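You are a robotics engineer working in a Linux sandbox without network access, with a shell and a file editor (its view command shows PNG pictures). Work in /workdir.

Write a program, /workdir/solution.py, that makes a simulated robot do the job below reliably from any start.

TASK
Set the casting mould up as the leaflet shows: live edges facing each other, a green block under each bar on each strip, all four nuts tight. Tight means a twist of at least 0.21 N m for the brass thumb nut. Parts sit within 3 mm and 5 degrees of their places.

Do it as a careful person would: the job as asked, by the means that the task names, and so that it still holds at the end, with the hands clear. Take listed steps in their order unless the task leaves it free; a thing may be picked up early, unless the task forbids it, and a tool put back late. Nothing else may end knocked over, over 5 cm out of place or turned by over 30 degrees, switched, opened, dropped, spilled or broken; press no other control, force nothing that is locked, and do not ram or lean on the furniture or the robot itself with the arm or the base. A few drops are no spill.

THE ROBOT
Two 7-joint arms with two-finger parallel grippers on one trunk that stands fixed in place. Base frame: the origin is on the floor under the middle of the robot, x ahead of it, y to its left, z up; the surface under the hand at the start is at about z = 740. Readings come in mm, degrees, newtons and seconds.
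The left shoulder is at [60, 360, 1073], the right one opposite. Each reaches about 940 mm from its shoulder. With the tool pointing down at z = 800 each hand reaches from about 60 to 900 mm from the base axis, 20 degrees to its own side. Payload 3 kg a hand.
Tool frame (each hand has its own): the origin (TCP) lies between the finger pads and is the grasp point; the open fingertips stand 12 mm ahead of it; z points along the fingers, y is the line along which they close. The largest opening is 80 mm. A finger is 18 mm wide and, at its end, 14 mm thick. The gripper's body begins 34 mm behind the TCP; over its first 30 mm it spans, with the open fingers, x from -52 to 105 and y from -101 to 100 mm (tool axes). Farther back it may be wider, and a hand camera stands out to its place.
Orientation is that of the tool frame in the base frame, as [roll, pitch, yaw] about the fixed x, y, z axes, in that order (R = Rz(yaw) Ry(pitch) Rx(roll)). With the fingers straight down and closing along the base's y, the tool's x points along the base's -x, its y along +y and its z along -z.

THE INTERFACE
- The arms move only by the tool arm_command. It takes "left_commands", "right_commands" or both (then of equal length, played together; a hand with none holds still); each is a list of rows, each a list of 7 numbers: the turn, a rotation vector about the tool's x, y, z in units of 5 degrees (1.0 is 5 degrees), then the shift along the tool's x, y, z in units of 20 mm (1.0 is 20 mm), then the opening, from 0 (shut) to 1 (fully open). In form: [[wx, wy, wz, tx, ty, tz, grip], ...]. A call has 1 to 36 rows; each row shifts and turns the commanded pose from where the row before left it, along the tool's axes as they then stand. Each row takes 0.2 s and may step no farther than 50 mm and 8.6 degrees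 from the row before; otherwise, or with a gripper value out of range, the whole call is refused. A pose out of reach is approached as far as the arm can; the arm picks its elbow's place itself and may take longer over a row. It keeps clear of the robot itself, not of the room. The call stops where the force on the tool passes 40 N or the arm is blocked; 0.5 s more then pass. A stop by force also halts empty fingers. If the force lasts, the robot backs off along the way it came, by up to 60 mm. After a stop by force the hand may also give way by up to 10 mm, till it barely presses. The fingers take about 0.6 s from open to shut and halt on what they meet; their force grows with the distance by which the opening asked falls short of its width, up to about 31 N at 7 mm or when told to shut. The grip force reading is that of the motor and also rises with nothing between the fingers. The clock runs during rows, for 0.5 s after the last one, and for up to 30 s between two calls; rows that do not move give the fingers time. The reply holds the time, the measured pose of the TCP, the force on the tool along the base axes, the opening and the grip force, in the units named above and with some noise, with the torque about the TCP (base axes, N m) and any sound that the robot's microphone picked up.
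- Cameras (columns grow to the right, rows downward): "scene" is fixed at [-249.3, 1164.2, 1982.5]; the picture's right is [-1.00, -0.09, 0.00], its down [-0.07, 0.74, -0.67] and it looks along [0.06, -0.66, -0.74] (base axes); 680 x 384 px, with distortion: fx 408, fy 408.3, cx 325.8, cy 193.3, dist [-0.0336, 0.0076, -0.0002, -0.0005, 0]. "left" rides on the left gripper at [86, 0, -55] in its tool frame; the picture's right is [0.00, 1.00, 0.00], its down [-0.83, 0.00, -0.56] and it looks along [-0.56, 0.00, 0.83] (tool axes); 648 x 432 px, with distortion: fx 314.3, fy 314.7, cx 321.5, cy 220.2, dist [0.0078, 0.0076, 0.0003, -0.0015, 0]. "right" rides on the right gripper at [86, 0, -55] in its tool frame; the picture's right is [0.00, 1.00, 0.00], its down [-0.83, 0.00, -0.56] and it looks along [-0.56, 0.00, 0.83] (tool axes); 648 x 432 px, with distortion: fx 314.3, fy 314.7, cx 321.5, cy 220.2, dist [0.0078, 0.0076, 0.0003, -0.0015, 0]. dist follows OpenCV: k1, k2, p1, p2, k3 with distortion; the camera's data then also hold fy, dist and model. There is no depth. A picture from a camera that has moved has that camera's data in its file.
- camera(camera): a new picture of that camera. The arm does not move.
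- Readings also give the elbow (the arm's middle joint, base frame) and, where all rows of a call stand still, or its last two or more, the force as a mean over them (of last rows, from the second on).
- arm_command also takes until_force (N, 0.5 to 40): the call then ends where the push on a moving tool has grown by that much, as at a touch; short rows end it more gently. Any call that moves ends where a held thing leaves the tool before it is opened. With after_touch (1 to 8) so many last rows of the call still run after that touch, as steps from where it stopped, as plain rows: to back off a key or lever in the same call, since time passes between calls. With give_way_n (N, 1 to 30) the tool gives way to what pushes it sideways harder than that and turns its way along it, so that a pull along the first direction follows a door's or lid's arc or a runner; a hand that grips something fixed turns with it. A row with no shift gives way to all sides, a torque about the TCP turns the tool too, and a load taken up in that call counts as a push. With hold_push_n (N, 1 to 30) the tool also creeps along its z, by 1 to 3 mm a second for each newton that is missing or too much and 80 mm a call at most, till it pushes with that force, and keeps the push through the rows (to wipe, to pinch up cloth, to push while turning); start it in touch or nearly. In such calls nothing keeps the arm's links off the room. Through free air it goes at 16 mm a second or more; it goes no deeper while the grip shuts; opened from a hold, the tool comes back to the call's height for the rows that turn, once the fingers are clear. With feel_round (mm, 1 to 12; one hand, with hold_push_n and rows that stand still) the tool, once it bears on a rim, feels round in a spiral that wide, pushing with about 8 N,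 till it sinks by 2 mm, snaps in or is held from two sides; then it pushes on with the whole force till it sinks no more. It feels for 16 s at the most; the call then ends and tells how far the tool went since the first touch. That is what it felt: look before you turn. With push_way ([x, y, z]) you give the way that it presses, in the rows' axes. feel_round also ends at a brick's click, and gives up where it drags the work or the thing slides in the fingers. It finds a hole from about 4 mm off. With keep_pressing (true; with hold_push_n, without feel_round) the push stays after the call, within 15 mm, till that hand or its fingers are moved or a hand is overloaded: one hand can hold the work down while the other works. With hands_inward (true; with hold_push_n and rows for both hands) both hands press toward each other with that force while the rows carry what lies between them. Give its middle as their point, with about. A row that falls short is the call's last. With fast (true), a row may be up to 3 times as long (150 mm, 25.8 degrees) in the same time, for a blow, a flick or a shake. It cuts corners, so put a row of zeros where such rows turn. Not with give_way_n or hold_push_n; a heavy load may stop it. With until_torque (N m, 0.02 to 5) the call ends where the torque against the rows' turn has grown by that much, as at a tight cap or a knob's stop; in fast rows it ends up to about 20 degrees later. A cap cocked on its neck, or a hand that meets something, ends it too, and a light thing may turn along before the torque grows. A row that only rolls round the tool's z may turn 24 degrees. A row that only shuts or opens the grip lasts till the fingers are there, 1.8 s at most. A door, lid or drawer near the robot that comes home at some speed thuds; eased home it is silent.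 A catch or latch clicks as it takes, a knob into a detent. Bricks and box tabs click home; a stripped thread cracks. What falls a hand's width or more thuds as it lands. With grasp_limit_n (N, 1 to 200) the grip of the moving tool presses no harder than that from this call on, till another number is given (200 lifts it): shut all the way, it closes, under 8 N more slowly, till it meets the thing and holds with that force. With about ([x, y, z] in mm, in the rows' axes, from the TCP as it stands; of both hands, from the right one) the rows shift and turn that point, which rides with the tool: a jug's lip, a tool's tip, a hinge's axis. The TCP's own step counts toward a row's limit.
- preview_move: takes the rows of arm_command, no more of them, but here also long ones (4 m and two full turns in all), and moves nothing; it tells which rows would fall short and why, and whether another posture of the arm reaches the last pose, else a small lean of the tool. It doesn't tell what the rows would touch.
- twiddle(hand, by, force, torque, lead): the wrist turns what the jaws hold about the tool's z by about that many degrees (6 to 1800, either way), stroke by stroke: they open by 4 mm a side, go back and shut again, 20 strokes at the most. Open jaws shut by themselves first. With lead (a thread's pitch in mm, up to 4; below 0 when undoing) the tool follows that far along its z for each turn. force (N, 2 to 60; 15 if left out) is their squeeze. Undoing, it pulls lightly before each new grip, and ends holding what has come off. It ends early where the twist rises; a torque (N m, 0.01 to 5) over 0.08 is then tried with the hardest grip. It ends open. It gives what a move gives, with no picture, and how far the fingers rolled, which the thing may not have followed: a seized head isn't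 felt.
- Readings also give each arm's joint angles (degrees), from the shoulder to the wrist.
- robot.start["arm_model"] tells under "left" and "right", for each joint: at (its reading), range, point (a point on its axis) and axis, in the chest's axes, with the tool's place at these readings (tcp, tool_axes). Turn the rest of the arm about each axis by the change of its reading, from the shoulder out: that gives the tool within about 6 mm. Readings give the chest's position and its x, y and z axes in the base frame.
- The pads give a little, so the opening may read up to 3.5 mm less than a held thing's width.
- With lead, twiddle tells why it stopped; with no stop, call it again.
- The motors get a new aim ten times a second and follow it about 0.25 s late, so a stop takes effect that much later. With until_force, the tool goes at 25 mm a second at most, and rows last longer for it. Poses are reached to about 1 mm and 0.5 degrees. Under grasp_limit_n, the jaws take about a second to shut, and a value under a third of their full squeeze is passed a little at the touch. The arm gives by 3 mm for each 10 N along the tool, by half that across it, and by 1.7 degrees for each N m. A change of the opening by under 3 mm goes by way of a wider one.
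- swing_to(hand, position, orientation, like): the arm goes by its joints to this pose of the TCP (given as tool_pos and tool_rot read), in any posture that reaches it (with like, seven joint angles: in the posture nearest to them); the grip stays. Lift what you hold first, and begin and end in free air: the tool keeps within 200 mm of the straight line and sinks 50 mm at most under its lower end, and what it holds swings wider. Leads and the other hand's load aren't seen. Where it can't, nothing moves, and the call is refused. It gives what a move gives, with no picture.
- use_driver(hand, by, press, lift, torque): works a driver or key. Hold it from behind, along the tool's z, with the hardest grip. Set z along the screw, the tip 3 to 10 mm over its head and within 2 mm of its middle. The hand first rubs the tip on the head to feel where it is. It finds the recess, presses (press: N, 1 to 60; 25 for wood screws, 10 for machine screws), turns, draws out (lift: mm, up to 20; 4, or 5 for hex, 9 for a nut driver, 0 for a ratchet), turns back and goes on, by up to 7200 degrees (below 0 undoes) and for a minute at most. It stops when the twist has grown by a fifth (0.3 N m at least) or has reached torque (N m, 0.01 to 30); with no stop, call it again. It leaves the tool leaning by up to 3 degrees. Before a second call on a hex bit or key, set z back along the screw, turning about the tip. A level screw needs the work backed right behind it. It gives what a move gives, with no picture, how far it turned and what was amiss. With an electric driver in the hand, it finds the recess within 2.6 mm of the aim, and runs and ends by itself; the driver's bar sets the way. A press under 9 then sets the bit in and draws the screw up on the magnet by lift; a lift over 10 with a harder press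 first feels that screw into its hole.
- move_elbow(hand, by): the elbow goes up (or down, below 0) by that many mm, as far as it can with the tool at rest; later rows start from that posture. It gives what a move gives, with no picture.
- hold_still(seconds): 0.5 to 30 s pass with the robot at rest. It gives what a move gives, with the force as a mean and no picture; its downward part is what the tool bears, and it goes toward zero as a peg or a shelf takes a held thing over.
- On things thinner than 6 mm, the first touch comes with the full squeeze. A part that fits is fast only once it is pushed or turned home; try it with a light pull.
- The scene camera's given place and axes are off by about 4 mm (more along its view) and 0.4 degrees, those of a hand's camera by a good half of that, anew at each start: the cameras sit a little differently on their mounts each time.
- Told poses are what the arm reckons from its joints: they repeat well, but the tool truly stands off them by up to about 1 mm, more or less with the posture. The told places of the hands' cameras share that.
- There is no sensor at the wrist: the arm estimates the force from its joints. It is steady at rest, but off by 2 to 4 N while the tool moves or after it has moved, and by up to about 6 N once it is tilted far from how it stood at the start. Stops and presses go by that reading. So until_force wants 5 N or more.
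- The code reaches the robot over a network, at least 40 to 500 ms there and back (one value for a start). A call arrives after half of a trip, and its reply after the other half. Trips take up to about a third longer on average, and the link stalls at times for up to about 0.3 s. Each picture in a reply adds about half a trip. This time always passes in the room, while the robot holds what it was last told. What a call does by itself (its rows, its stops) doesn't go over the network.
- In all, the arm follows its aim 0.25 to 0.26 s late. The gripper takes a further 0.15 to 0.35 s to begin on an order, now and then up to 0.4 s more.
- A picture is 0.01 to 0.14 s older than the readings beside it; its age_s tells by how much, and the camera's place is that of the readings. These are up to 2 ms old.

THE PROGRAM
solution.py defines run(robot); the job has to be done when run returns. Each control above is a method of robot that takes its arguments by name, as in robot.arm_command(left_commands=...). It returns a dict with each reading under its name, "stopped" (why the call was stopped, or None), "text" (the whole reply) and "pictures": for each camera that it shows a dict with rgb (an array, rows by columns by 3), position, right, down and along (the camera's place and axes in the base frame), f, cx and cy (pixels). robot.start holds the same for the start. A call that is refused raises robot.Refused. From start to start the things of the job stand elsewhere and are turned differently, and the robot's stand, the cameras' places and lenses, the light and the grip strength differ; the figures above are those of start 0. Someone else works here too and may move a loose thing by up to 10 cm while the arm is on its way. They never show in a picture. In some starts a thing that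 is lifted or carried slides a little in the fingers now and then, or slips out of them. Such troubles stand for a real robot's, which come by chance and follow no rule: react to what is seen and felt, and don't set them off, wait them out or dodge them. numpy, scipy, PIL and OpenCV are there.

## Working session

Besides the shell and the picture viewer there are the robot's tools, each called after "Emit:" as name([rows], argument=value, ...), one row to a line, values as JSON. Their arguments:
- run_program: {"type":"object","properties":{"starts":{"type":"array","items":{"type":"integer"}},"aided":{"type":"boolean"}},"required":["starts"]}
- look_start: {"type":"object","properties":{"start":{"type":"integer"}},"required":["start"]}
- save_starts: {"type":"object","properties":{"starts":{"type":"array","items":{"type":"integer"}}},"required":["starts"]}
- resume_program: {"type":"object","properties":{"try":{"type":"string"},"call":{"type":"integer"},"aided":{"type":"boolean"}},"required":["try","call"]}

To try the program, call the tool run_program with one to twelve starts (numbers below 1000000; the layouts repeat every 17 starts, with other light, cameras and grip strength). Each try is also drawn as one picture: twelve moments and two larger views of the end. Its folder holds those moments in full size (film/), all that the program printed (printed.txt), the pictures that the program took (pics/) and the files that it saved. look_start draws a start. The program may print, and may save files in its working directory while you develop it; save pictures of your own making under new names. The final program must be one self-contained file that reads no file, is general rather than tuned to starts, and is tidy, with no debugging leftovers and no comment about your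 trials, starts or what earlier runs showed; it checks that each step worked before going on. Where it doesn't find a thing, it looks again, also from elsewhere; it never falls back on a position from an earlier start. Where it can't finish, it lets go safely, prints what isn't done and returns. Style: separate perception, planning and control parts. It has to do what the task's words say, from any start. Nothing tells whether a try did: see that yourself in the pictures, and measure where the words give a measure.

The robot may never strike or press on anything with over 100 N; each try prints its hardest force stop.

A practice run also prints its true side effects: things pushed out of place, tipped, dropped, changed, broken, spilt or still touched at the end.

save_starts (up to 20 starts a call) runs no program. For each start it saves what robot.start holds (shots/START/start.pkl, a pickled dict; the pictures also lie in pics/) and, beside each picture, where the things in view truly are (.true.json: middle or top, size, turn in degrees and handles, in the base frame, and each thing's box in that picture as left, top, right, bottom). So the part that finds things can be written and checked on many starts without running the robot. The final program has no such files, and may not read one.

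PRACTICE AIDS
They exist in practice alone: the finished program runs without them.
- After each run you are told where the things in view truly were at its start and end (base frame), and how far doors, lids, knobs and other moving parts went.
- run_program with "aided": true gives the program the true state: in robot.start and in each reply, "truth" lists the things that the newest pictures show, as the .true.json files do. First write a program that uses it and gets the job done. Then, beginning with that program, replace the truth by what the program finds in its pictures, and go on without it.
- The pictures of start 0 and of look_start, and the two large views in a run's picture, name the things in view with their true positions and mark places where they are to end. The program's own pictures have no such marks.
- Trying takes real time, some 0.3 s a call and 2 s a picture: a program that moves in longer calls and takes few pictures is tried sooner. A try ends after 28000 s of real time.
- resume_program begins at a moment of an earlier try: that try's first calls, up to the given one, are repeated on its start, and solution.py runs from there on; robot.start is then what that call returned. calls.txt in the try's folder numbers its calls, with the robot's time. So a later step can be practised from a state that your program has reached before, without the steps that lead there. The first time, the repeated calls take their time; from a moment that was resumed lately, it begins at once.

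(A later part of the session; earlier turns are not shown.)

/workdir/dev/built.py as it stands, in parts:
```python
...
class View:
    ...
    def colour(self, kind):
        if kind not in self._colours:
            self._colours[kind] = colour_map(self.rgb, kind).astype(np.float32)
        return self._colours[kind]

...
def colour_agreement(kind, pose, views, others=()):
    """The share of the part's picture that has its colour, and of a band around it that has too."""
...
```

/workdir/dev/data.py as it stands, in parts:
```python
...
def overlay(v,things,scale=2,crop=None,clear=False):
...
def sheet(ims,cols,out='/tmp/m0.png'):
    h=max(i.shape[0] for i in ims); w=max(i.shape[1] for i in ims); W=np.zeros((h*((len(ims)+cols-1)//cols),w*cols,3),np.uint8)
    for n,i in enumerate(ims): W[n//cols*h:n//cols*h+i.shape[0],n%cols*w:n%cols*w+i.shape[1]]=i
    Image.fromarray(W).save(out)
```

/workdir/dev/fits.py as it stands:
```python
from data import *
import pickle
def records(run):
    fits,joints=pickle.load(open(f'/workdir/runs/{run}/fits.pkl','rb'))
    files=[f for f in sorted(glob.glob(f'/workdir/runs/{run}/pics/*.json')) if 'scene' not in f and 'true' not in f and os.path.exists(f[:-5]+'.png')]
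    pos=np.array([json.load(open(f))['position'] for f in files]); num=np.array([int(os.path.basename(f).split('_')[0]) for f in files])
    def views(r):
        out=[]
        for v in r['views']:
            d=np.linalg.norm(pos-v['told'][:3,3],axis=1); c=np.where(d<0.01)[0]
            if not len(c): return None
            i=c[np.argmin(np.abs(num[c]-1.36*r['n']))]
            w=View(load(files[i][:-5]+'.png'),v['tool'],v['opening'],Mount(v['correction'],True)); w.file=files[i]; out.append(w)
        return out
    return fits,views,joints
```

```bash
cd /workdir && cut -c1-190 runs/026_start6/printed.txt | grep -v '^ *$' | grep -v -e ' roll ' -e ' close ' -e ' take ' -e ' sits .* True' -e ' press ' | awk 'NR>2' | grep -n "" | grep -v -e 'lower gap -\?[01]\.' -e ' base ' | head -150 | cut -d: -f2- | grep -v -e 'held .* s0\.[6-9]' -e 'confirm .* s0\.[6-9]' | uniq -f1
```

```text
[48|52] missing {'block': 1}
[74|97] missing {}
[74|97] plan red strip [ 478.5 -133.8  763.1] h-8.4 t3.8 right c12 hold[-8.   0.9  5. ] p0 tw[-82.5   2.9   2.4] -> slot [425.7  44.8 769.9]
[80|113] plan red strip [ 476.9 -136.7  761. ] h-5.4 t0.0 right c9 hold[-8.   0.9  5. ] p0 tw[-79.3  -0.   -0. ] -> slot [425.7  44.8 769.9]
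[94|134] plan yellow strip [ 513.4 -219.2  761. ] h-2.0 t0.0 left c14 hold[-22.    2.3  14. ] p0 tw[96.2  0.  -0. ] -> slot [447.7 100.5 769.2]
[102|151] plan yellow strip [ 515.4 -219.4  761. ] h-2.1 t0.0 left c14 hold[-22.    2.3  14. ] p0 tw[95.9  0.  -0. ] -> slot [447.7 100.5 769.2]
[122|176]  sits red strip False [  1.9 -30.3  11.3] h-179.9 t2.1
a red strip doesn't sit right
[122|176] plan red strip [427.5  44.  769.3] h158.3 t2.1 left c14 hold[22.   2.7 14. ] p0 tw[65.2  1.9  0.9] -> slot [425.7  44.8 770. ]
[128|185] plan red strip [427.6  44.3 769.3] h158.5 t2.7 left c14 hold[22.   2.7 14. ] p0 tw[65.4  2.4  1.2] -> slot [425.9  44.8 769.9]
[136|195]  held red strip s0.26 n15 d(tool)[15.4  1.7 26.3] rot[-0.3 -2.2  3.8] in tool [-5.8  4.4 40.5] ERR[  4.    3.9 -63.7] t0
a red strip is not in the fingers as it should be
[137|196] STOP stopped in row 1 (left hand): the held thing left the tool; the commanded pose is now the measured one
[148|207]  search red strip ['[415.5  47.2 769.3] h172.4 t3.0 r0 s0.78 ERR[ 0.5  0.2 -0.7] t0']
[148|207] missing {}
[148|207] plan red strip [415.5  47.2 769.3] h172.4 t3.0 left c14 hold[22.   2.7 14. ] p0 tw[80.7  2.5  1.6] -> slot [425.4  44.8 770.1]
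[154|228] plan red strip [416.1  47.2 769.6] h172.3 t3.1 left c14 hold[22.   2.7 14. ] p0 tw[80.5  2.5  1.9] -> slot [426.   44.8 769.9]
[174|253] plan long wall [450.9 355.6 770. ] h0.1 t0.0 left c6 hold[ 0.  0. 23.] p0 tw[45.7  0.   0. ] -> slot [457.7 124.8 773. ]
[180|260] plan long wall [451.7 355.1 770. ] h0.0 t0.0 left c6 hold[ 0.  0. 23.] p0 tw[45.8  0.  -0. ] -> slot [457.7 124.8 773. ]
[196|280] plan long wall [451.  295.3 770. ] h-180.0 t0.0 left c6 hold[ 0.  0. 23.] p0 tw[54.4  0.  -0. ] -> slot [416.6  20.8 773. ]
[202|285] plan long wall [451.6 294.9 770. ] h-180.0 t0.0 left c6 hold[ 0.  0. 23.] p0 tw[54.5  0.  -0. ] -> slot [416.6  20.8 773. ]
[224|311] plan short wall [331.9 582.8 761. ] h122.6 t0.0 left c4 hold[ 0.  0. 23.] p0 tw[-51.8   0.    0. ] -> slot [338.4 112.2 773.1]
[230|319] plan short wall [331.5 582.3 761. ] h122.0 t0.0 left c4 hold[ 0.  0. 23.] p0 tw[-52.3   0.    0. ] -> slot [338.4 112.2 773.1]
[244|340] plan short wall [536.9 532.4 767.1] h93.6 t6.7 left c8 hold[ 0.  0. 23.] p0 tw[-61.5  -6.7   0.6] -> slot [535.4  34.  773.2]
[250|347] plan short wall [537.3 532.2 767.1] h93.7 t6.7 left c8 hold[ 0.  0. 23.] p0 tw[-61.3  -6.7   0.5] -> slot [535.4  34.  773.2]
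[257|357] HEARD ['heard: thud']
[257|357] STOP stopped in row 9 (left hand): the held thing left the tool; the commanded pose is now the measured one
the left arm was stopped: stopped in row 9 (left hand): the held thing left the tool; the commanded pose is now the measured one
[269|370]  search short wall ['[536.9 475.5 771.6] h88.4 t5.1 r0 s0.78 ERR[ 0.9 -0.5 -1.4] t5']
[269|370] missing {}
[269|370] plan short wall [536.9 475.5 774.6] h88.4 t5.1 left c7 hold[ 0.  0. 23.] p0 tw[-60.5  -4.8   1.7] -> slot [536.1  34.3 772.9]
[275|381] plan short wall [537.2 476.  774.9] h88.4 t5.3 left c8 hold[ 0.  0. 23.] p0 tw[-60.5  -5.3   0.9] -> slot [536.1  34.3 772.9]
[287|400]   lower gap 4.7 xy [0.5 0.1] F [-1.1  0.6  0.4] T [ 0.  -1.3 -1.9] stopped in row 25 
[296|410] plan block [ 334.5 -159.8  760. ] h45.0 t0.2 right c4 hold[ 0.  0. 10.] p0 tw[ 8.9  0.  -0. ] -> slot [373.5  62.2 793.2]
[304|421] plan block [ 334.6 -160.   760.4] h45.0 t1.9 right c4 hold[ 0.  0. 10.] p0 tw[ 8.9  0.  -0. ] -> slot [373.5  62.2 793.2]
[318|439] plan block [ 368.3 -264.   760.2] h-89.9 t0.9 right c4 hold[ 0.  0. 10.] p0 tw[-39.7   0.    0. ] -> slot [474.1  21.4 793.2]
[324|446] plan block [ 368.7 -263.8  760.4] h-89.9 t1.9 right c4 hold[ 0.  0. 10.] p0 tw[-39.7   0.    0. ] -> slot [474.1  21.4 793.2]
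[338|466] plan block [ 314.3 -205.8  760.1] h-0.0 t0.7 left c5 hold[ 0.  0. 10.] p0 tw[-1.7 -0.  -0. ] -> slot [396.  124.9 793.2]
[346|478] plan block [ 315.9 -206.5  760.5] h0.0 t2.4 left c5 hold[ 0.  0. 10.] p0 tw[-1.8 -0.  -0. ] -> slot [396.  124.9 793.2]
[354|489]  held block s0.56 n18 d(tool)[-0.3  0.5 -0.4] rot[-0.   0.4  0. ] in tool [-0.4  0.5  8.8] ERR[-0.4  0.5 -0.4] t0
[358|493]   lower gap 7.4 xy [0.4 0.2] F [-0.1 -1.1  3.2] T [2.3 0.  0.5] stopped in row 5 (
[361|496] plan block [ 279.9 -264.7  751.3] h45.0 t1.3 left c6 hold[ 0.  0. 10.] p0 tw[-64.4   0.    0. ] -> slot [500.2  83.5 793.2]
[367|503] plan block [ 281.3 -265.3  751.6] h45.0 t2.8 left c6 hold[ 0.  0. 10.] p0 tw[-64.5   0.    0. ] -> slot [500.2  83.5 793.2]
[375|514]  held block s0.56 n19 d(tool)[-0.2  0.5 -0.3] rot[0.1 0.3 0. ] in tool [0.  0.5 9.5] ERR[-0.1  0.6 -1.3] t0
[377|516]  held block s0.37 n14 d(tool)[-0.  -0.1 -0.1] rot[0.  0.2 0. ] in tool [0.  0.4 9.4] ERR[ 0.2  1.3 -0.8] t0
[387|527]  sits block False [-53.8  27.6  34.4] h-90.0 t1.1
a block doesn't sit right
[387|527] plan block [397.3 118.5 792.6] h-111.7 t1.1 left c4 hold[ 0.  0. 10.] p0 tw[-31.1   0.    0. ] -> slot [398.4 124.5 793.2]
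[393|535] plan block [396.7 118.3 793. ] h-0.0 t3.1 left c4 hold[ 0.  0. 10.] p0 tw[-31.8   0.    0. ] -> slot [398.4 124.1 793.7]
[401|544]  held block s0.59 n18 d(tool)[-0.3  0.4 -0.4] rot[0.  0.3 0. ] in tool [-0.   0.3  9. ] ERR[-0.7  1.  -0.4] t0
[405|548]   lower gap 6.5 xy [-0.2  0.2] F [-0.6 -2.3  2.6] T [ 3.3 -3.3  0.4] stopped in row 5 (
[414|556]  sits block False [-54.4  22.1  35.5] h-179.7 t90.4
a block doesn't sit right
[414|556] plan block [394.8 113.6 793.9] h158.5 t90.4 left c50 hold[-8.7  0.   5. ] p60 tw[-29.4  28.5   7.9] -> STAGE [548.  188.  755.3]
[420|569] plan block [394.3 113.6 794.5] h158.5 t91.8 left c50 hold[-8.7  0.   5. ] p60 tw[-29.5  27.2   7.5] -> STAGE [548.  188.  755.3]
[428|587]   lower gap 2.8 xy [ 0.1 -1. ] F [-0.6  0.9  2.3] T [2.3 0.3 2.2] stopped in row 8 (
[430|590] plan block [548.1 187.  751. ] h-135.2 t0.0 left c4 hold[ 0.  0. 10.] p0 tw[-3.2  0.   0. ] -> slot [398.3 124.3 793.3]
[432|597] SWING left [0.6, -4.0, 17.9, 124.8, 1.6, 58.9, 17.5]
[438|604] plan block [555.3 196.3 751.4] h-135.2 t1.8 left c4 hold[ 0.  0. 10.] p0 tw[-4.4  0.   0. ] -> slot [398.3 124.3 793.3]
[448|616]  held block s0.37 n16 d(tool)[ 0. -0. -0.] rot[-0.1  0.1 -0. ] in tool [-9.5  0.3 21. ] ERR[-9.4  0.8 10.2] t13
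[450|619]   lower gap 6.8 xy [ 0.5 -0. ] F [-2.1 -0.6  2.6] T [ 2.5 -2.6  1.5] stopped in row 8 (
[459|627]  confirm block NONE [398.4 124.5 793.3] h-111.8 t0.0
a block doesn't sit right
[459|627] plan block [398.4 124.5 793.3] h-111.8 t0.0 left c4 hold[ 0.  0. 10.] p0 tw[-31.9   0.    0. ] -> slot [398.4 124.5 793.3]
[465|635]  confirm block NONE [398.4 124.5 793.3] h-111.8 t0.0
a block is not where it was
[476|647]  search block ['[391.8 112.3 793.7] h159.5 t90.3 r0 s0.87 ERR[ 0.8 -0.7 -0.3] t91']
[476|647] missing {}
[476|647] plan block [391.8 112.3 793.7] h159.5 t90.3 left c50 hold[-8.7  0.   5. ] p60 tw[-28.1  28.4   8.7] -> STAGE [548.  188.  755.3]
[482|660] plan block [391.7 112.3 794.4] h159.6 t90.8 left c50 hold[-8.7  0.   5. ] p60 tw[-28.   28.    8.6] -> STAGE [548.  188.  755.3]
[490|676]   lower gap 2.6 xy [ 0.5 -0.8] F [ 1.4 -2.   2.4] T [ 3.9 -0.3 -1.2] stopped in row 8 (
[492|679] plan block [548.4 187.2 751. ] h-135.3 t0.0 left c4 hold[ 0.  0. 10.] p0 tw[-3.3 -0.  -0. ] -> slot [398.  124.2 793.2]
[498|684] plan block [554.9 192.3 751.4] h92.1 t2.2 left c4 hold[ 0.  0. 10.] p0 tw[-1.7 -0.  -0. ] -> slot [398.  124.2 793.2]
[506|695]  held block s0.54 n18 d(tool)[ 0.   0.3 -0.1] rot[ 0.2  0.3 -0. ] in tool [-0.8  0.3 10.1] ERR[-0.1  0.8 -0.5] t0
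[508|696]  held block s0.53 n20 d(tool)[ 0.1  0.4 -0.1] rot[0.  0.2 0. ] in tool [-0.7  0.7 10. ] ERR[-0.1  1.1 -0.6] t1
[518|707] plan bar [ 505.3 -311.8  755. ] h175.3 t0.0 right c12 hold[-10.    0.    7.7] p0 tw[-56.1   0.    0. ] -> slot [488.2  52.6 810.2]
[526|719] plan bar [ 505.8 -311.9  755. ] h175.1 t0.0 right c12 hold[-10.    0.    7.7] p0 tw[-56.3   0.    0. ] -> slot [488.2  52.6 810.2]
[536|737]   lower gap 2.5 xy [-0.1  0.1] F [-0.7 -1.4 -0.2] T [ 0.3 -0.1 -1.7] stopped in row 20 
[538|739] plan bar [ 489.6 -266.9  755. ] h-0.2 t0.0 right c6 hold[-10.    0.    7.7] p0 tw[-57.7  -0.   -0. ] -> slot [383.8  93.8 810.2]
[544|745] plan bar [ 490.  -266.7  755. ] h-0.1 t0.0 right c6 hold[-10.    0.    7.7] p0 tw[-57.6  -0.   -0. ] -> slot [383.8  93.8 810.2]
[562|770]  confirm yellow strip NONE [446.8 100.  768.8] h-22.0 t0.3
[562|770]  sits bar False [54.  -0.2 54.1] h90.0 t3.9
a bar doesn't sit right
[562|770]  confirm block NONE [373.5  62.1 792.2] h-0.1 t2.9
[562|770]  confirm block NONE [498.5  83.4 792.4] h-111.8 t3.6
[562|770]  confirm block NONE [473.5  21.5 792.4] h-0.0 t3.3
[562|770]  confirm block NONE [396.8 123.6 791.8] h-111.8 t1.1
[562|770] plan bar [485.5  52.7 811.5] h68.2 t3.9 left c6 hold[-10.    0.    7.7] p0 tw[-32.    3.9  -0.2] -> slot [486.5  52.5 809.4]
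[570|786] plan bar [486.6  52.5 812.7] h68.3 t4.1 left c6 hold[-10.    0.    7.7] p0 tw[-31.9   4.1  -0. ] -> slot [488.   52.4 809.7]
[580|800]   lower gap 9.1 xy [0.4 0.5] F [1.1 0.2 1.1] T [-1.4 -0.8  0.5] stopped in row 18 
[590|811]  confirm yellow strip NONE [448.  100.1 769.6] h-21.9 t0.2
[590|811]  confirm block NONE [374.7  62.  793. ] h-0.0 t2.8
[590|811]  confirm block NONE [499.7  83.5 793.2] h-111.7 t3.6
[590|811]  confirm block NONE [474.8  21.6 793.2] h0.1 t3.3
[590|811]  confirm block NONE [397.9 123.6 792.7] h-111.7 t1.1
[590|811] plan nut [625.  459.1 747.9] h45.0 t3.2 left c5 hold[0.  0.  8.5] p0 tw[35.1  0.   0. ] -> slot [414.2 164.9 823.7]
[596|821] plan nut [624.7 459.3 747.8] h45.0 t2.3 left c4 hold[0.  0.  8.5] p0 tw[35.  0.  0.] -> slot [414.2 164.9 823.7]
[626|913] plan nut [270.2 388.  747.9] h45.0 t2.9 right c14 hold[0.  0.  8.5] p0 tw[15.7  0.   0. ] -> slot [357.4  21.8 823.7]
[630|922] SWING right [1.8, -28.7, -24.2, 146.8, -13.1, 60.7, -13.2]
[636|930] plan nut [268.4 387.8 747.7] h0.0 t1.7 right c12 hold[0.  0.  8.5] p0 tw[15.6  0.   0. ] -> slot [357.4  21.8 823.7]
[639|937]   lower gap 4.8 xy [1.  0.8] F [-1.3  0.3 -2.2] T [ 0.6 -0.1 -0.1] stopped in row 10 
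the hand met something on its way down to a nut
```

```bash
cd /workdir && awk -F'[[|]' '$2>=626 || /^[a-zA-Z]/' runs/026_start6/printed.txt | cut -c1-200 | grep -v '^ *$' | grep -v -e ' close ' -e ' take ' -e ' sits .* True' | tail -n +12 | head -90
```

```text
[636|930] plan nut [268.4 387.8 747.7] h0.0 t1.7 right c12 hold[0.  0.  8.5] p0 tw[15.6  0.   0. ] -> slot [357.4  21.8 823.7]
[639|937]   lower gap 4.8 xy [1.  0.8] F [-1.3  0.3 -2.2] T [ 0.6 -0.1 -0.1] stopped in row 10 
the hand met something on its way down to a nut
[641|939] plan nut [268.4 387.8 747.7] h0.0 t1.7 right c13 hold[0.  0.  8.5] p0 tw[-74.4   0.    0. ] -> slot [357.4  21.8 823.7]
[647|944]  confirm nut [268.5 387.8 746.8] h-0.0 t2.0 s0.87 d[ 0.1  0.  -1.  -0.3  0.9  0. ] ERR[-0.5 -0.2 -0.2] t0
[647|944] plan nut [268.5 387.8 747.8] h-0.0 t2.0 right c13 hold[0.  0.  8.5] p0 tw[-74.4   0.    0. ] -> slot [357.4  21.8 823.7]
[650|950]   lower gap -0.4 xy [-0.5 -0.2] F [-1.   0.  -1.7] T [ 0.2  0.5 -0.5] 
[655|955]  held nut s0.84 n40 d(tool)[-0.   0.1  3.6] rot[-0.1  1.2  0. ] in tool [-0.4  0.1 11.8] ERR[ 1.1 -0.   0.2] t0
[655|955]  base [435.5  72.7 758.1] h-21.8 t0.0 d [-1.3 -0.8 -0.1 -0. ]  ERR[ 0.5 -0.3  0.1] t0
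[657|958]   lower gap -0.5 xy [ 0.1 -0.4] F [-2.1 -0.9 -3.1] T [-0.3  0.2  0.8] stopped in row 8 (
[677|1036]   roll 30 tw 22/-9 z 834.4 w 27.0 F [-0.3  0.8 -1. ] Tz 0.27 
[678|1038]   roll 30 tw -8/-36 z 834.1 w 27.3 F [-1.4  4.  -1.6] Tz -0.24 
[679|1039]   roll 30 tw -38/-62 z 833.7 w 28.1 F [-0.7  0.8 -0.7] Tz 0.03 
[687|1047]  base [435.2  72.8 757.4] h-21.6 t0.0 d [-0.3 -0.  -0.7  0.2]  ERR[-0.8 -0.2 -0.6] t0
[687|1047]  confirm nut [412.3 165.1 822.1] h-0.0 t2.5 s0.84 d[-0.5  0.2 -1.9 -1.6  2.1 66.5] ERR[-0.7  0.1 -1.9] t0
[692|1058]  base [437.2  72.4 757.4] h-21.4 t0.0 d [ 2.   0.4 -0.1  0.1]  ERR[ 1.2 -0.6 -0.6] t0
[694|1064]   lower gap 0.9 xy [ 0.8 -0.4] F [-0.6 -2.7  3. ] T [ 4.5  2.7 -2. ] 
[697|1069]   roll 30 tw -23/-18 z 831.8 w 27.8 F [-4.4 -3.6  1.6] Tz 0.13 
[698|1070]   roll 30 tw -53/-47 z 831.6 w 28.1 F [-6.3 -0.1  5.2] Tz 0.49 
[699|1071]   roll 30 tw -83/-76 z 831.6 w 26.4 F [-1.4 -1.5  1.7] Tz 0.16 
[700|1073]   roll 30 tw -113/-104 z 831.5 w 26.4 F [-3.7  2.9  4.1] Tz 0.22 
[701|1078] STOP stopped in row 14 (left hand): the force on the tool passed its limit at 40 N (the readings are from after the stop); the commanded pose is now the measured one
the fingers have lost a nut on its stud
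[709|1086]  base [437.   73.3 758.2] h-21.5 t0.0 d [-0.5  0.7  0.8 -0.1]  ERR[1.  0.3 0.2] t0
[709|1086]  confirm nut [414.4 165.  823.6] h-90.3 t4.5 s0.78 d[  0.4   0.    0.9   4.7  -1.3 -68.9] ERR[ 1.4 -0.   0.6] t0
[714|1094]   lower gap 0.6 xy [ 0.4 -0.2] F [0.  0.2 0.3] T [-1.5 -0.8  2. ] 
[717|1098]   roll 30 tw -23/-23 z 832.4 w 26.4 F [-3.3 -2.8  3.4] Tz 0.20 
[718|1100]   roll 30 tw -53/-52 z 832.2 w 26.4 F [-6.6 -1.6  0.9] Tz 0.56 
[719|1101]   roll 30 tw -83/-81 z 831.8 w 28.1 F [-4.1  3.   2.9] Tz 0.23 
[720|1102]   roll 30 tw -113/-110 z 831.9 w 28.1 F [-1.5  2.   1.9] Tz 0.20 
[722|1108]   roll 30 tw 82/79 z 831.3 w 26.4 F [-4.6  1.9  4.7] Tz 0.10 
[723|1109]   roll 30 tw 52/50 z 831.3 w 28.1 F [0.3 1.6 2.1] Tz 0.09 
[725|1112] plan nut [274.  438.6 747.8] h45.0 t2.4 left c23 hold[1.6 0.  8.3] p15 tw[47.3 -0.6 15. ] -> STAGE [564.  184.  747.5]
[729|1122] PREVIEW left hand would fall short: row 6 (row 6: the arm would meet the robot's body; short by 42.0 mm and 11.0 degrees; another posture of the arm reaches the last pose)
the left arm has no way to its goal
[731|1124] plan nut [274.  438.6 747.8] h45.0 t2.4 left c23 hold[1.6 0.  8.3] p15 tw[25.   5.1 14.1] -> STAGE [564.  184.  747.5]
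[735|1130] PREVIEW left hand would fall short: row 5 (row 5: the arm would meet the robot's body; short by 43.0 mm and 11.0 degrees; another posture of the arm reaches the last pose)
the left arm has no way to its goal
[737|1132] plan nut [406.6 256.4 750.6] h33.3 t35.9 left c25 hold[-5.2  0.  11.6] p30 tw[-26.1   5.6   1.9] -> STAGE [ 488.  -160.   756.5]
[743|1142]  confirm nut [407.  255.2 750.1] h31.2 t39.9 s0.84 d[-0.5 -1.2  0.3  2.1 -3.7  0. ] ERR[ 1.  -0.8 -0.9] t39
[743|1142] plan nut [407.  255.2 751. ] h31.2 t39.9 left c27 hold[-5.2  0.  11.6] p30 tw[-28.4   9.4   2.8] -> STAGE [ 488.  -160.   756.5]
[746|1150]   lower gap 0.3 xy [ 0.2 -0.3] F [-0.4 -2.1  2.6] T [ 1.7 -0.4  0. ] 
[750|1158] SWING left [1.9, -30.7, 14.1, 149.7, 8.0, 60.6, 10.2]
[753|1164]   lower gap 3.8 xy [-0.2 -1.1] F [-0.9 -0.7  0.1] T [ 0.1 -1.6  0.9] stopped in row 10 
[755|1167] plan nut [ 487.8 -161.1  756.5] h-45.2 t0.0 right c4 hold[0.  0.  8.5] p0 tw[-2.6  0.   0. ] -> slot [460.4 -19.  823.5]
[759|1178] SWING right [1.5, -28.9, -24.0, 146.9, -12.9, 60.5, -13.2]
[765|1184]  confirm nut [ 486.3 -160.3  755.8] h-45.2 t2.1 s0.90 d[-1.7 -0.5 -0.7 -2.   0.9 -0. ] ERR[-0.7 -0.3 -0.2] t0
[765|1184] plan nut [ 486.3 -160.3  756.8] h-45.2 t2.1 right c4 hold[0.  0.  8.5] p0 tw[-2.8  0.   0. ] -> slot [460.4 -19.  823.5]
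[768|1189]   lower gap -0.4 xy [-0.5 -0. ] F [-0.3  0.2 -2.3] T [ 0.2  0.3 -1.5] 
[773|1194]  held nut s0.70 n35 d(tool)[0.1 0.2 0.1] rot[ 0.   0.3 -0. ] in tool [-0.2  0.2  8.2] ERR[ 0.4 -0.1  0.4] t1
[773|1194]  base [435.7  72.9 757.6] h-21.7 t0.0 d [-1.6 -0.4 -0.3 -0.2]  ERR[-0.3 -0.1 -0.4] t0
[775|1197]   lower gap 0.2 xy [-0.7 -0.7] F [-0.6  0.   0. ] T [ 0.9  1.1 -0.8] stopped in row 9 (
[795|1272] plan nut [274.  438.6 747.8] h45.0 t2.4 left c29 hold[-2.7  0.  12.6] p15 tw[-132.7   -0.6   15. ] -> STAGE [ 384.  -160.   756.5]
[801|1285] PREVIEW left hand would fall short: row 2 (row 2: the arm would meet the robot's body; short by 38.0 mm and 9.0 degrees; another posture of the arm reaches the last pose)
the left arm has no way to its goal
Not done, still to be placed or tightened: nut, nut
[807|1293] END
```

```bash
cd /workdir && cat > dev/t17.py <<'E'
from fits import *
run=sys.argv[1]; F,V,_=records(run); ims=[]
for n in map(int,sys.argv[2:]):
    for r in F:
        if r['n']==n and (r['what']=='held' or len(ims)<6):
            vs=V(r); P=r['fit'] if r['fit'] is not None else r['guess']
            print(n,r['what'],r['kind'],r['score'],np.round(colour_agreement(r['kind'],P,vs,r['others']),2),vs[0].file[-14:])
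            ims.append(overlay(vs[-1],[(r['kind'],P)],1))
            if os.environ.get('COL'): ims.append(np.dstack([vs[-1].colour(r['kind'])*255]*3).astype(np.uint8))
            break
sheet(ims,2)
E
cd dev; COL=1 python3 t17.py 026_start10 105 128
```

```text
105 held red strip 0.2736010433888396 [0.15 0.  ] 125_right.json
128 held red strip 0.28186195832761113 [0.24 0.  ] 151_right.json
```

View /tmp/m0.png

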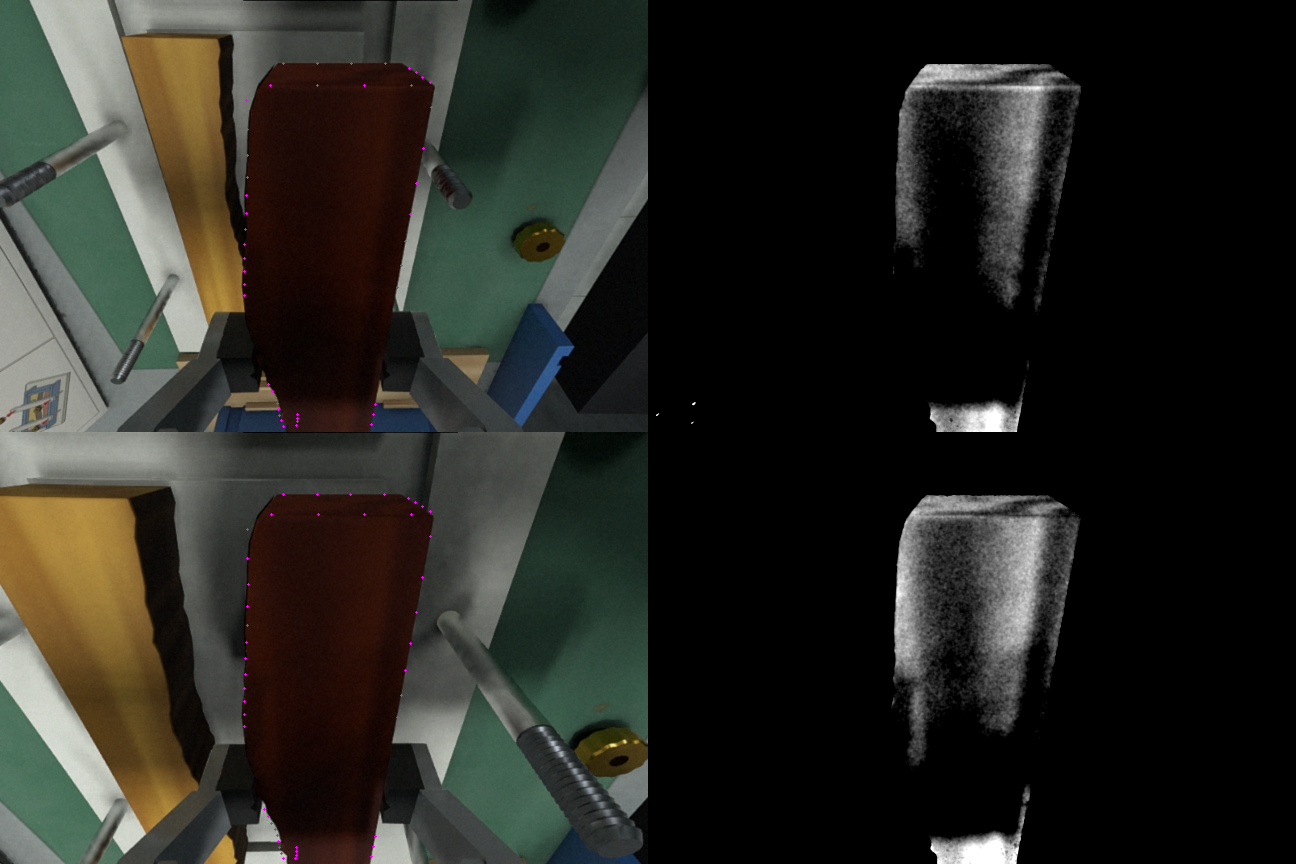

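```bash
cd /workdir/dev && python3 t17.py 026_start6 356 403 448 508 && awk -F'[[|]' '$2>=346 && $2<=512' ../runs/026_start6/printed.txt | grep -e lower -e take -e held -e 'base ' | cut -c1-170; sed -n '/^35[5-9] /p;/^40[2-6] /p' ../runs/026_start6/calls.txt | cut -c1-200
```

```text
356 held block 0.7556284849975337 [0.94 0.  ] /394_left.json
403 held block 0.7646208958566122 [0.95 0.01] /443_left.json
448 held block 0.3711862547498577 [0.64 0.  ] /490_left.json
508 held block 0.5306377680484907 [0.78 0.21] /552_left.json
[349|483]   lower gap -0.8 xy [0.  0.1] F [ 0.6 -1.1  0.8] T [ 0.4 -0.7 -0.5] 
[350|484]   take left [-0.1  0.   9.2] planned [ 0.  0. 10.] J [ 59.7  39.9   5.9 109.2  -8.   31.3 -41.4]
[354|489]  held block s0.56 n18 d(tool)[-0.3  0.5 -0.4] rot[-0.   0.4  0. ] in tool [-0.4  0.5  8.8] ERR[-0.4  0.5 -0.4] t0
[354|489]  base [436.7  72.7 758.2] h-21.8 t0.0 d [ 2.1  0.3 -0.   0.1]  ERR[ 0.7 -0.3  0.2] t0
[356|490]  held block s0.76 n24 d(tool)[-7.  -0.1  8.6] rot[ 0.   9.5 -0. ] in tool [-7.4  0.3 17.4] ERR[-6.7  0.8  7.6] t0
[358|493]   lower gap 7.4 xy [0.4 0.2] F [-0.1 -1.1  3.2] T [2.3 0.  0.5] stopped in row 5 (
[370|509]   lower gap -0.3 xy [-0.2 -0.2] F [ 0.2 -1.8  2.6] T [ 2.3 -0.2  0.6] 
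[371|510]   take left [ 0.2 -0.   9.8] planned [ 0.  0. 10.] J [ 38.1  55.1  36.7  95.6 -44.   44.9 -84.5]
[375|514]  held block s0.56 n19 d(tool)[-0.2  0.5 -0.3] rot[0.1 0.3 0. ] in tool [0.  0.5 9.5] ERR[-0.1  0.6 -1.3] t0
[377|516]  held block s0.37 n14 d(tool)[-0.  -0.1 -0.1] rot[0.  0.2 0. ] in tool [0.  0.4 9.4] ERR[ 0.2  1.3 -0.8] t0
[379|519]   lower gap 1.9 xy [-0.1  0.2] F [-0.8 -0.3  0.1] T [-1.  -3.1  0.4] stopped in row 9 (
[387|527]  base [437.1  72.9 758.2] h-21.7 t0.0 d [0.6 0.6 0.1 0. ]  ERR[ 1.1 -0.1  0.2] t0
[396|540]   lower gap -0.5 xy [-0.  -0.4] F [-0.1 -0.6  1.1] T [0.7 0.1 1.2] 
[397|541]   take left [0.3 0.  9.3] planned [ 0.  0. 10.] J [ -0.4  16.2  30.1 151.3 -29.3  16.5 -55.8]
[401|544]  held block s0.59 n18 d(tool)[-0.3  0.4 -0.4] rot[0.  0.3 0. ] in tool [-0.   0.3  9. ] ERR[-0.7  1.  -0.4] t0
[403|545]  held block s0.76 n25 d(tool)[-9.7 -0.2 11.8] rot[ 0.  11.8  0. ] in tool [-9.7  0.2 20.8] ERR[-9.7  1.2 10.4] t0
[405|548]   lower gap 6.5 xy [-0.2  0.2] F [-0.6 -2.3  2.6] T [ 3.3 -3.3  0.4] stopped in row 5 (
[423|578]   lower gap 0.1 xy [-0.  -0.1] F [ 0.7 -1.7  2.7] T [-1.2  0.1  2.8] 
[424|579]   take left [-8.8 -0.   5. ] planned [-8.7  0.   5. ] J [-65.  -40.4 118.9 144.4  21.   32.9 -75.8]
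[428|587]   lower gap 2.8 xy [ 0.1 -1. ] F [-0.6  0.9  2.3] T [2.3 0.3 2.2] stopped in row 8 (
[441|610]   lower gap 0.1 xy [-0.3  0.3] F [-0.7  0.   2.7] T [-0.4 -1.8  1.4] 
[442|611]   take left [-0.4 -0.  10.2] planned [ 0.  0. 10.] J [  5.1  30.9  10.9 130.5 -16.8  19.7 -37.2]
[446|614]  held block s0.78 n30 d(tool)[-9.1  0.3 10.8] rot[-0.  12.4  0. ] in tool [-9.5  0.3 21. ] ERR[-9.6  0.3 10.1] t0
[448|616]  held block s0.37 n16 d(tool)[ 0. -0. -0.] rot[-0.1  0.1 -0. ] in tool [-9.5  0.3 21. ] ERR[-9.4  0.8 10.2] t13
[450|619]   lower gap 6.8 xy [ 0.5 -0. ] F [-2.1 -0.6  2.6] T [ 2.5 -2.6  1.5] stopped in row 8 (
[476|647]  base [436.8  73.1 758.1] h-21.8 t0.0 d [-0.5  0.1 -0.6 -0. ]  ERR[0.8 0.1 0.1] t0
[485|668]   lower gap 0.2 xy [ 0.  -0.1] F [ 0.8 -1.9  1.6] T [0.4 0.  1.1] 
[486|670]   take left [-8.9 -0.   5.2] planned [-8.7  0.   5. ] J [ 11.8  20.5  31.6 140.6 -53.7  49.1 -21.9]
[490|676]   lower gap 2.6 xy [ 0.5 -0.8] F [ 1.4 -2.   2.4] T [ 3.9 -0.3 -1.2] stopped in row 8 (
[501|690]   lower gap 0.2 xy [-0.4  0.7] F [-1.3 -2.4  0.6] T [ 1.9 -1.3  1. ] 
[502|691]   take left [-0.8 -0.  10.2] planned [ 0.  0. 10.] J [  8.9  30.6   8.  130.5 -12.8  19.4 -37.1]
[506|695]  held block s0.54 n18 d(tool)[ 0.   0.3 -0.1] rot[ 0.2  0.3 -0. ] in tool [-0.8  0.3 10.1] ERR[-0.1  0.8 -0.5] t0
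[508|696]  held block s0.53 n20 d(tool)[ 0.1  0.4 -0.1] rot[0.  0.2 0. ] in tool [-0.7  0.7 10. ] ERR[-0.1  1.1 -0.6] t1
[510|700]   lower gap 1.4 xy [-0.3 -0.5] F [-0.4 -2.4  3.3] T [ 1.9 -1.3  0.3] stopped in row 9 (
355 490.0 s arm_command
356 490.1 s camera
357 491.2 s arm_command
358 492.8 s arm_command
359 493.5 s arm_command
402 545.2 s arm_command
403 545.2 s camera
404 546.4 s arm_command
405 548.1 s arm_command
406 548.8 s arm_command
```

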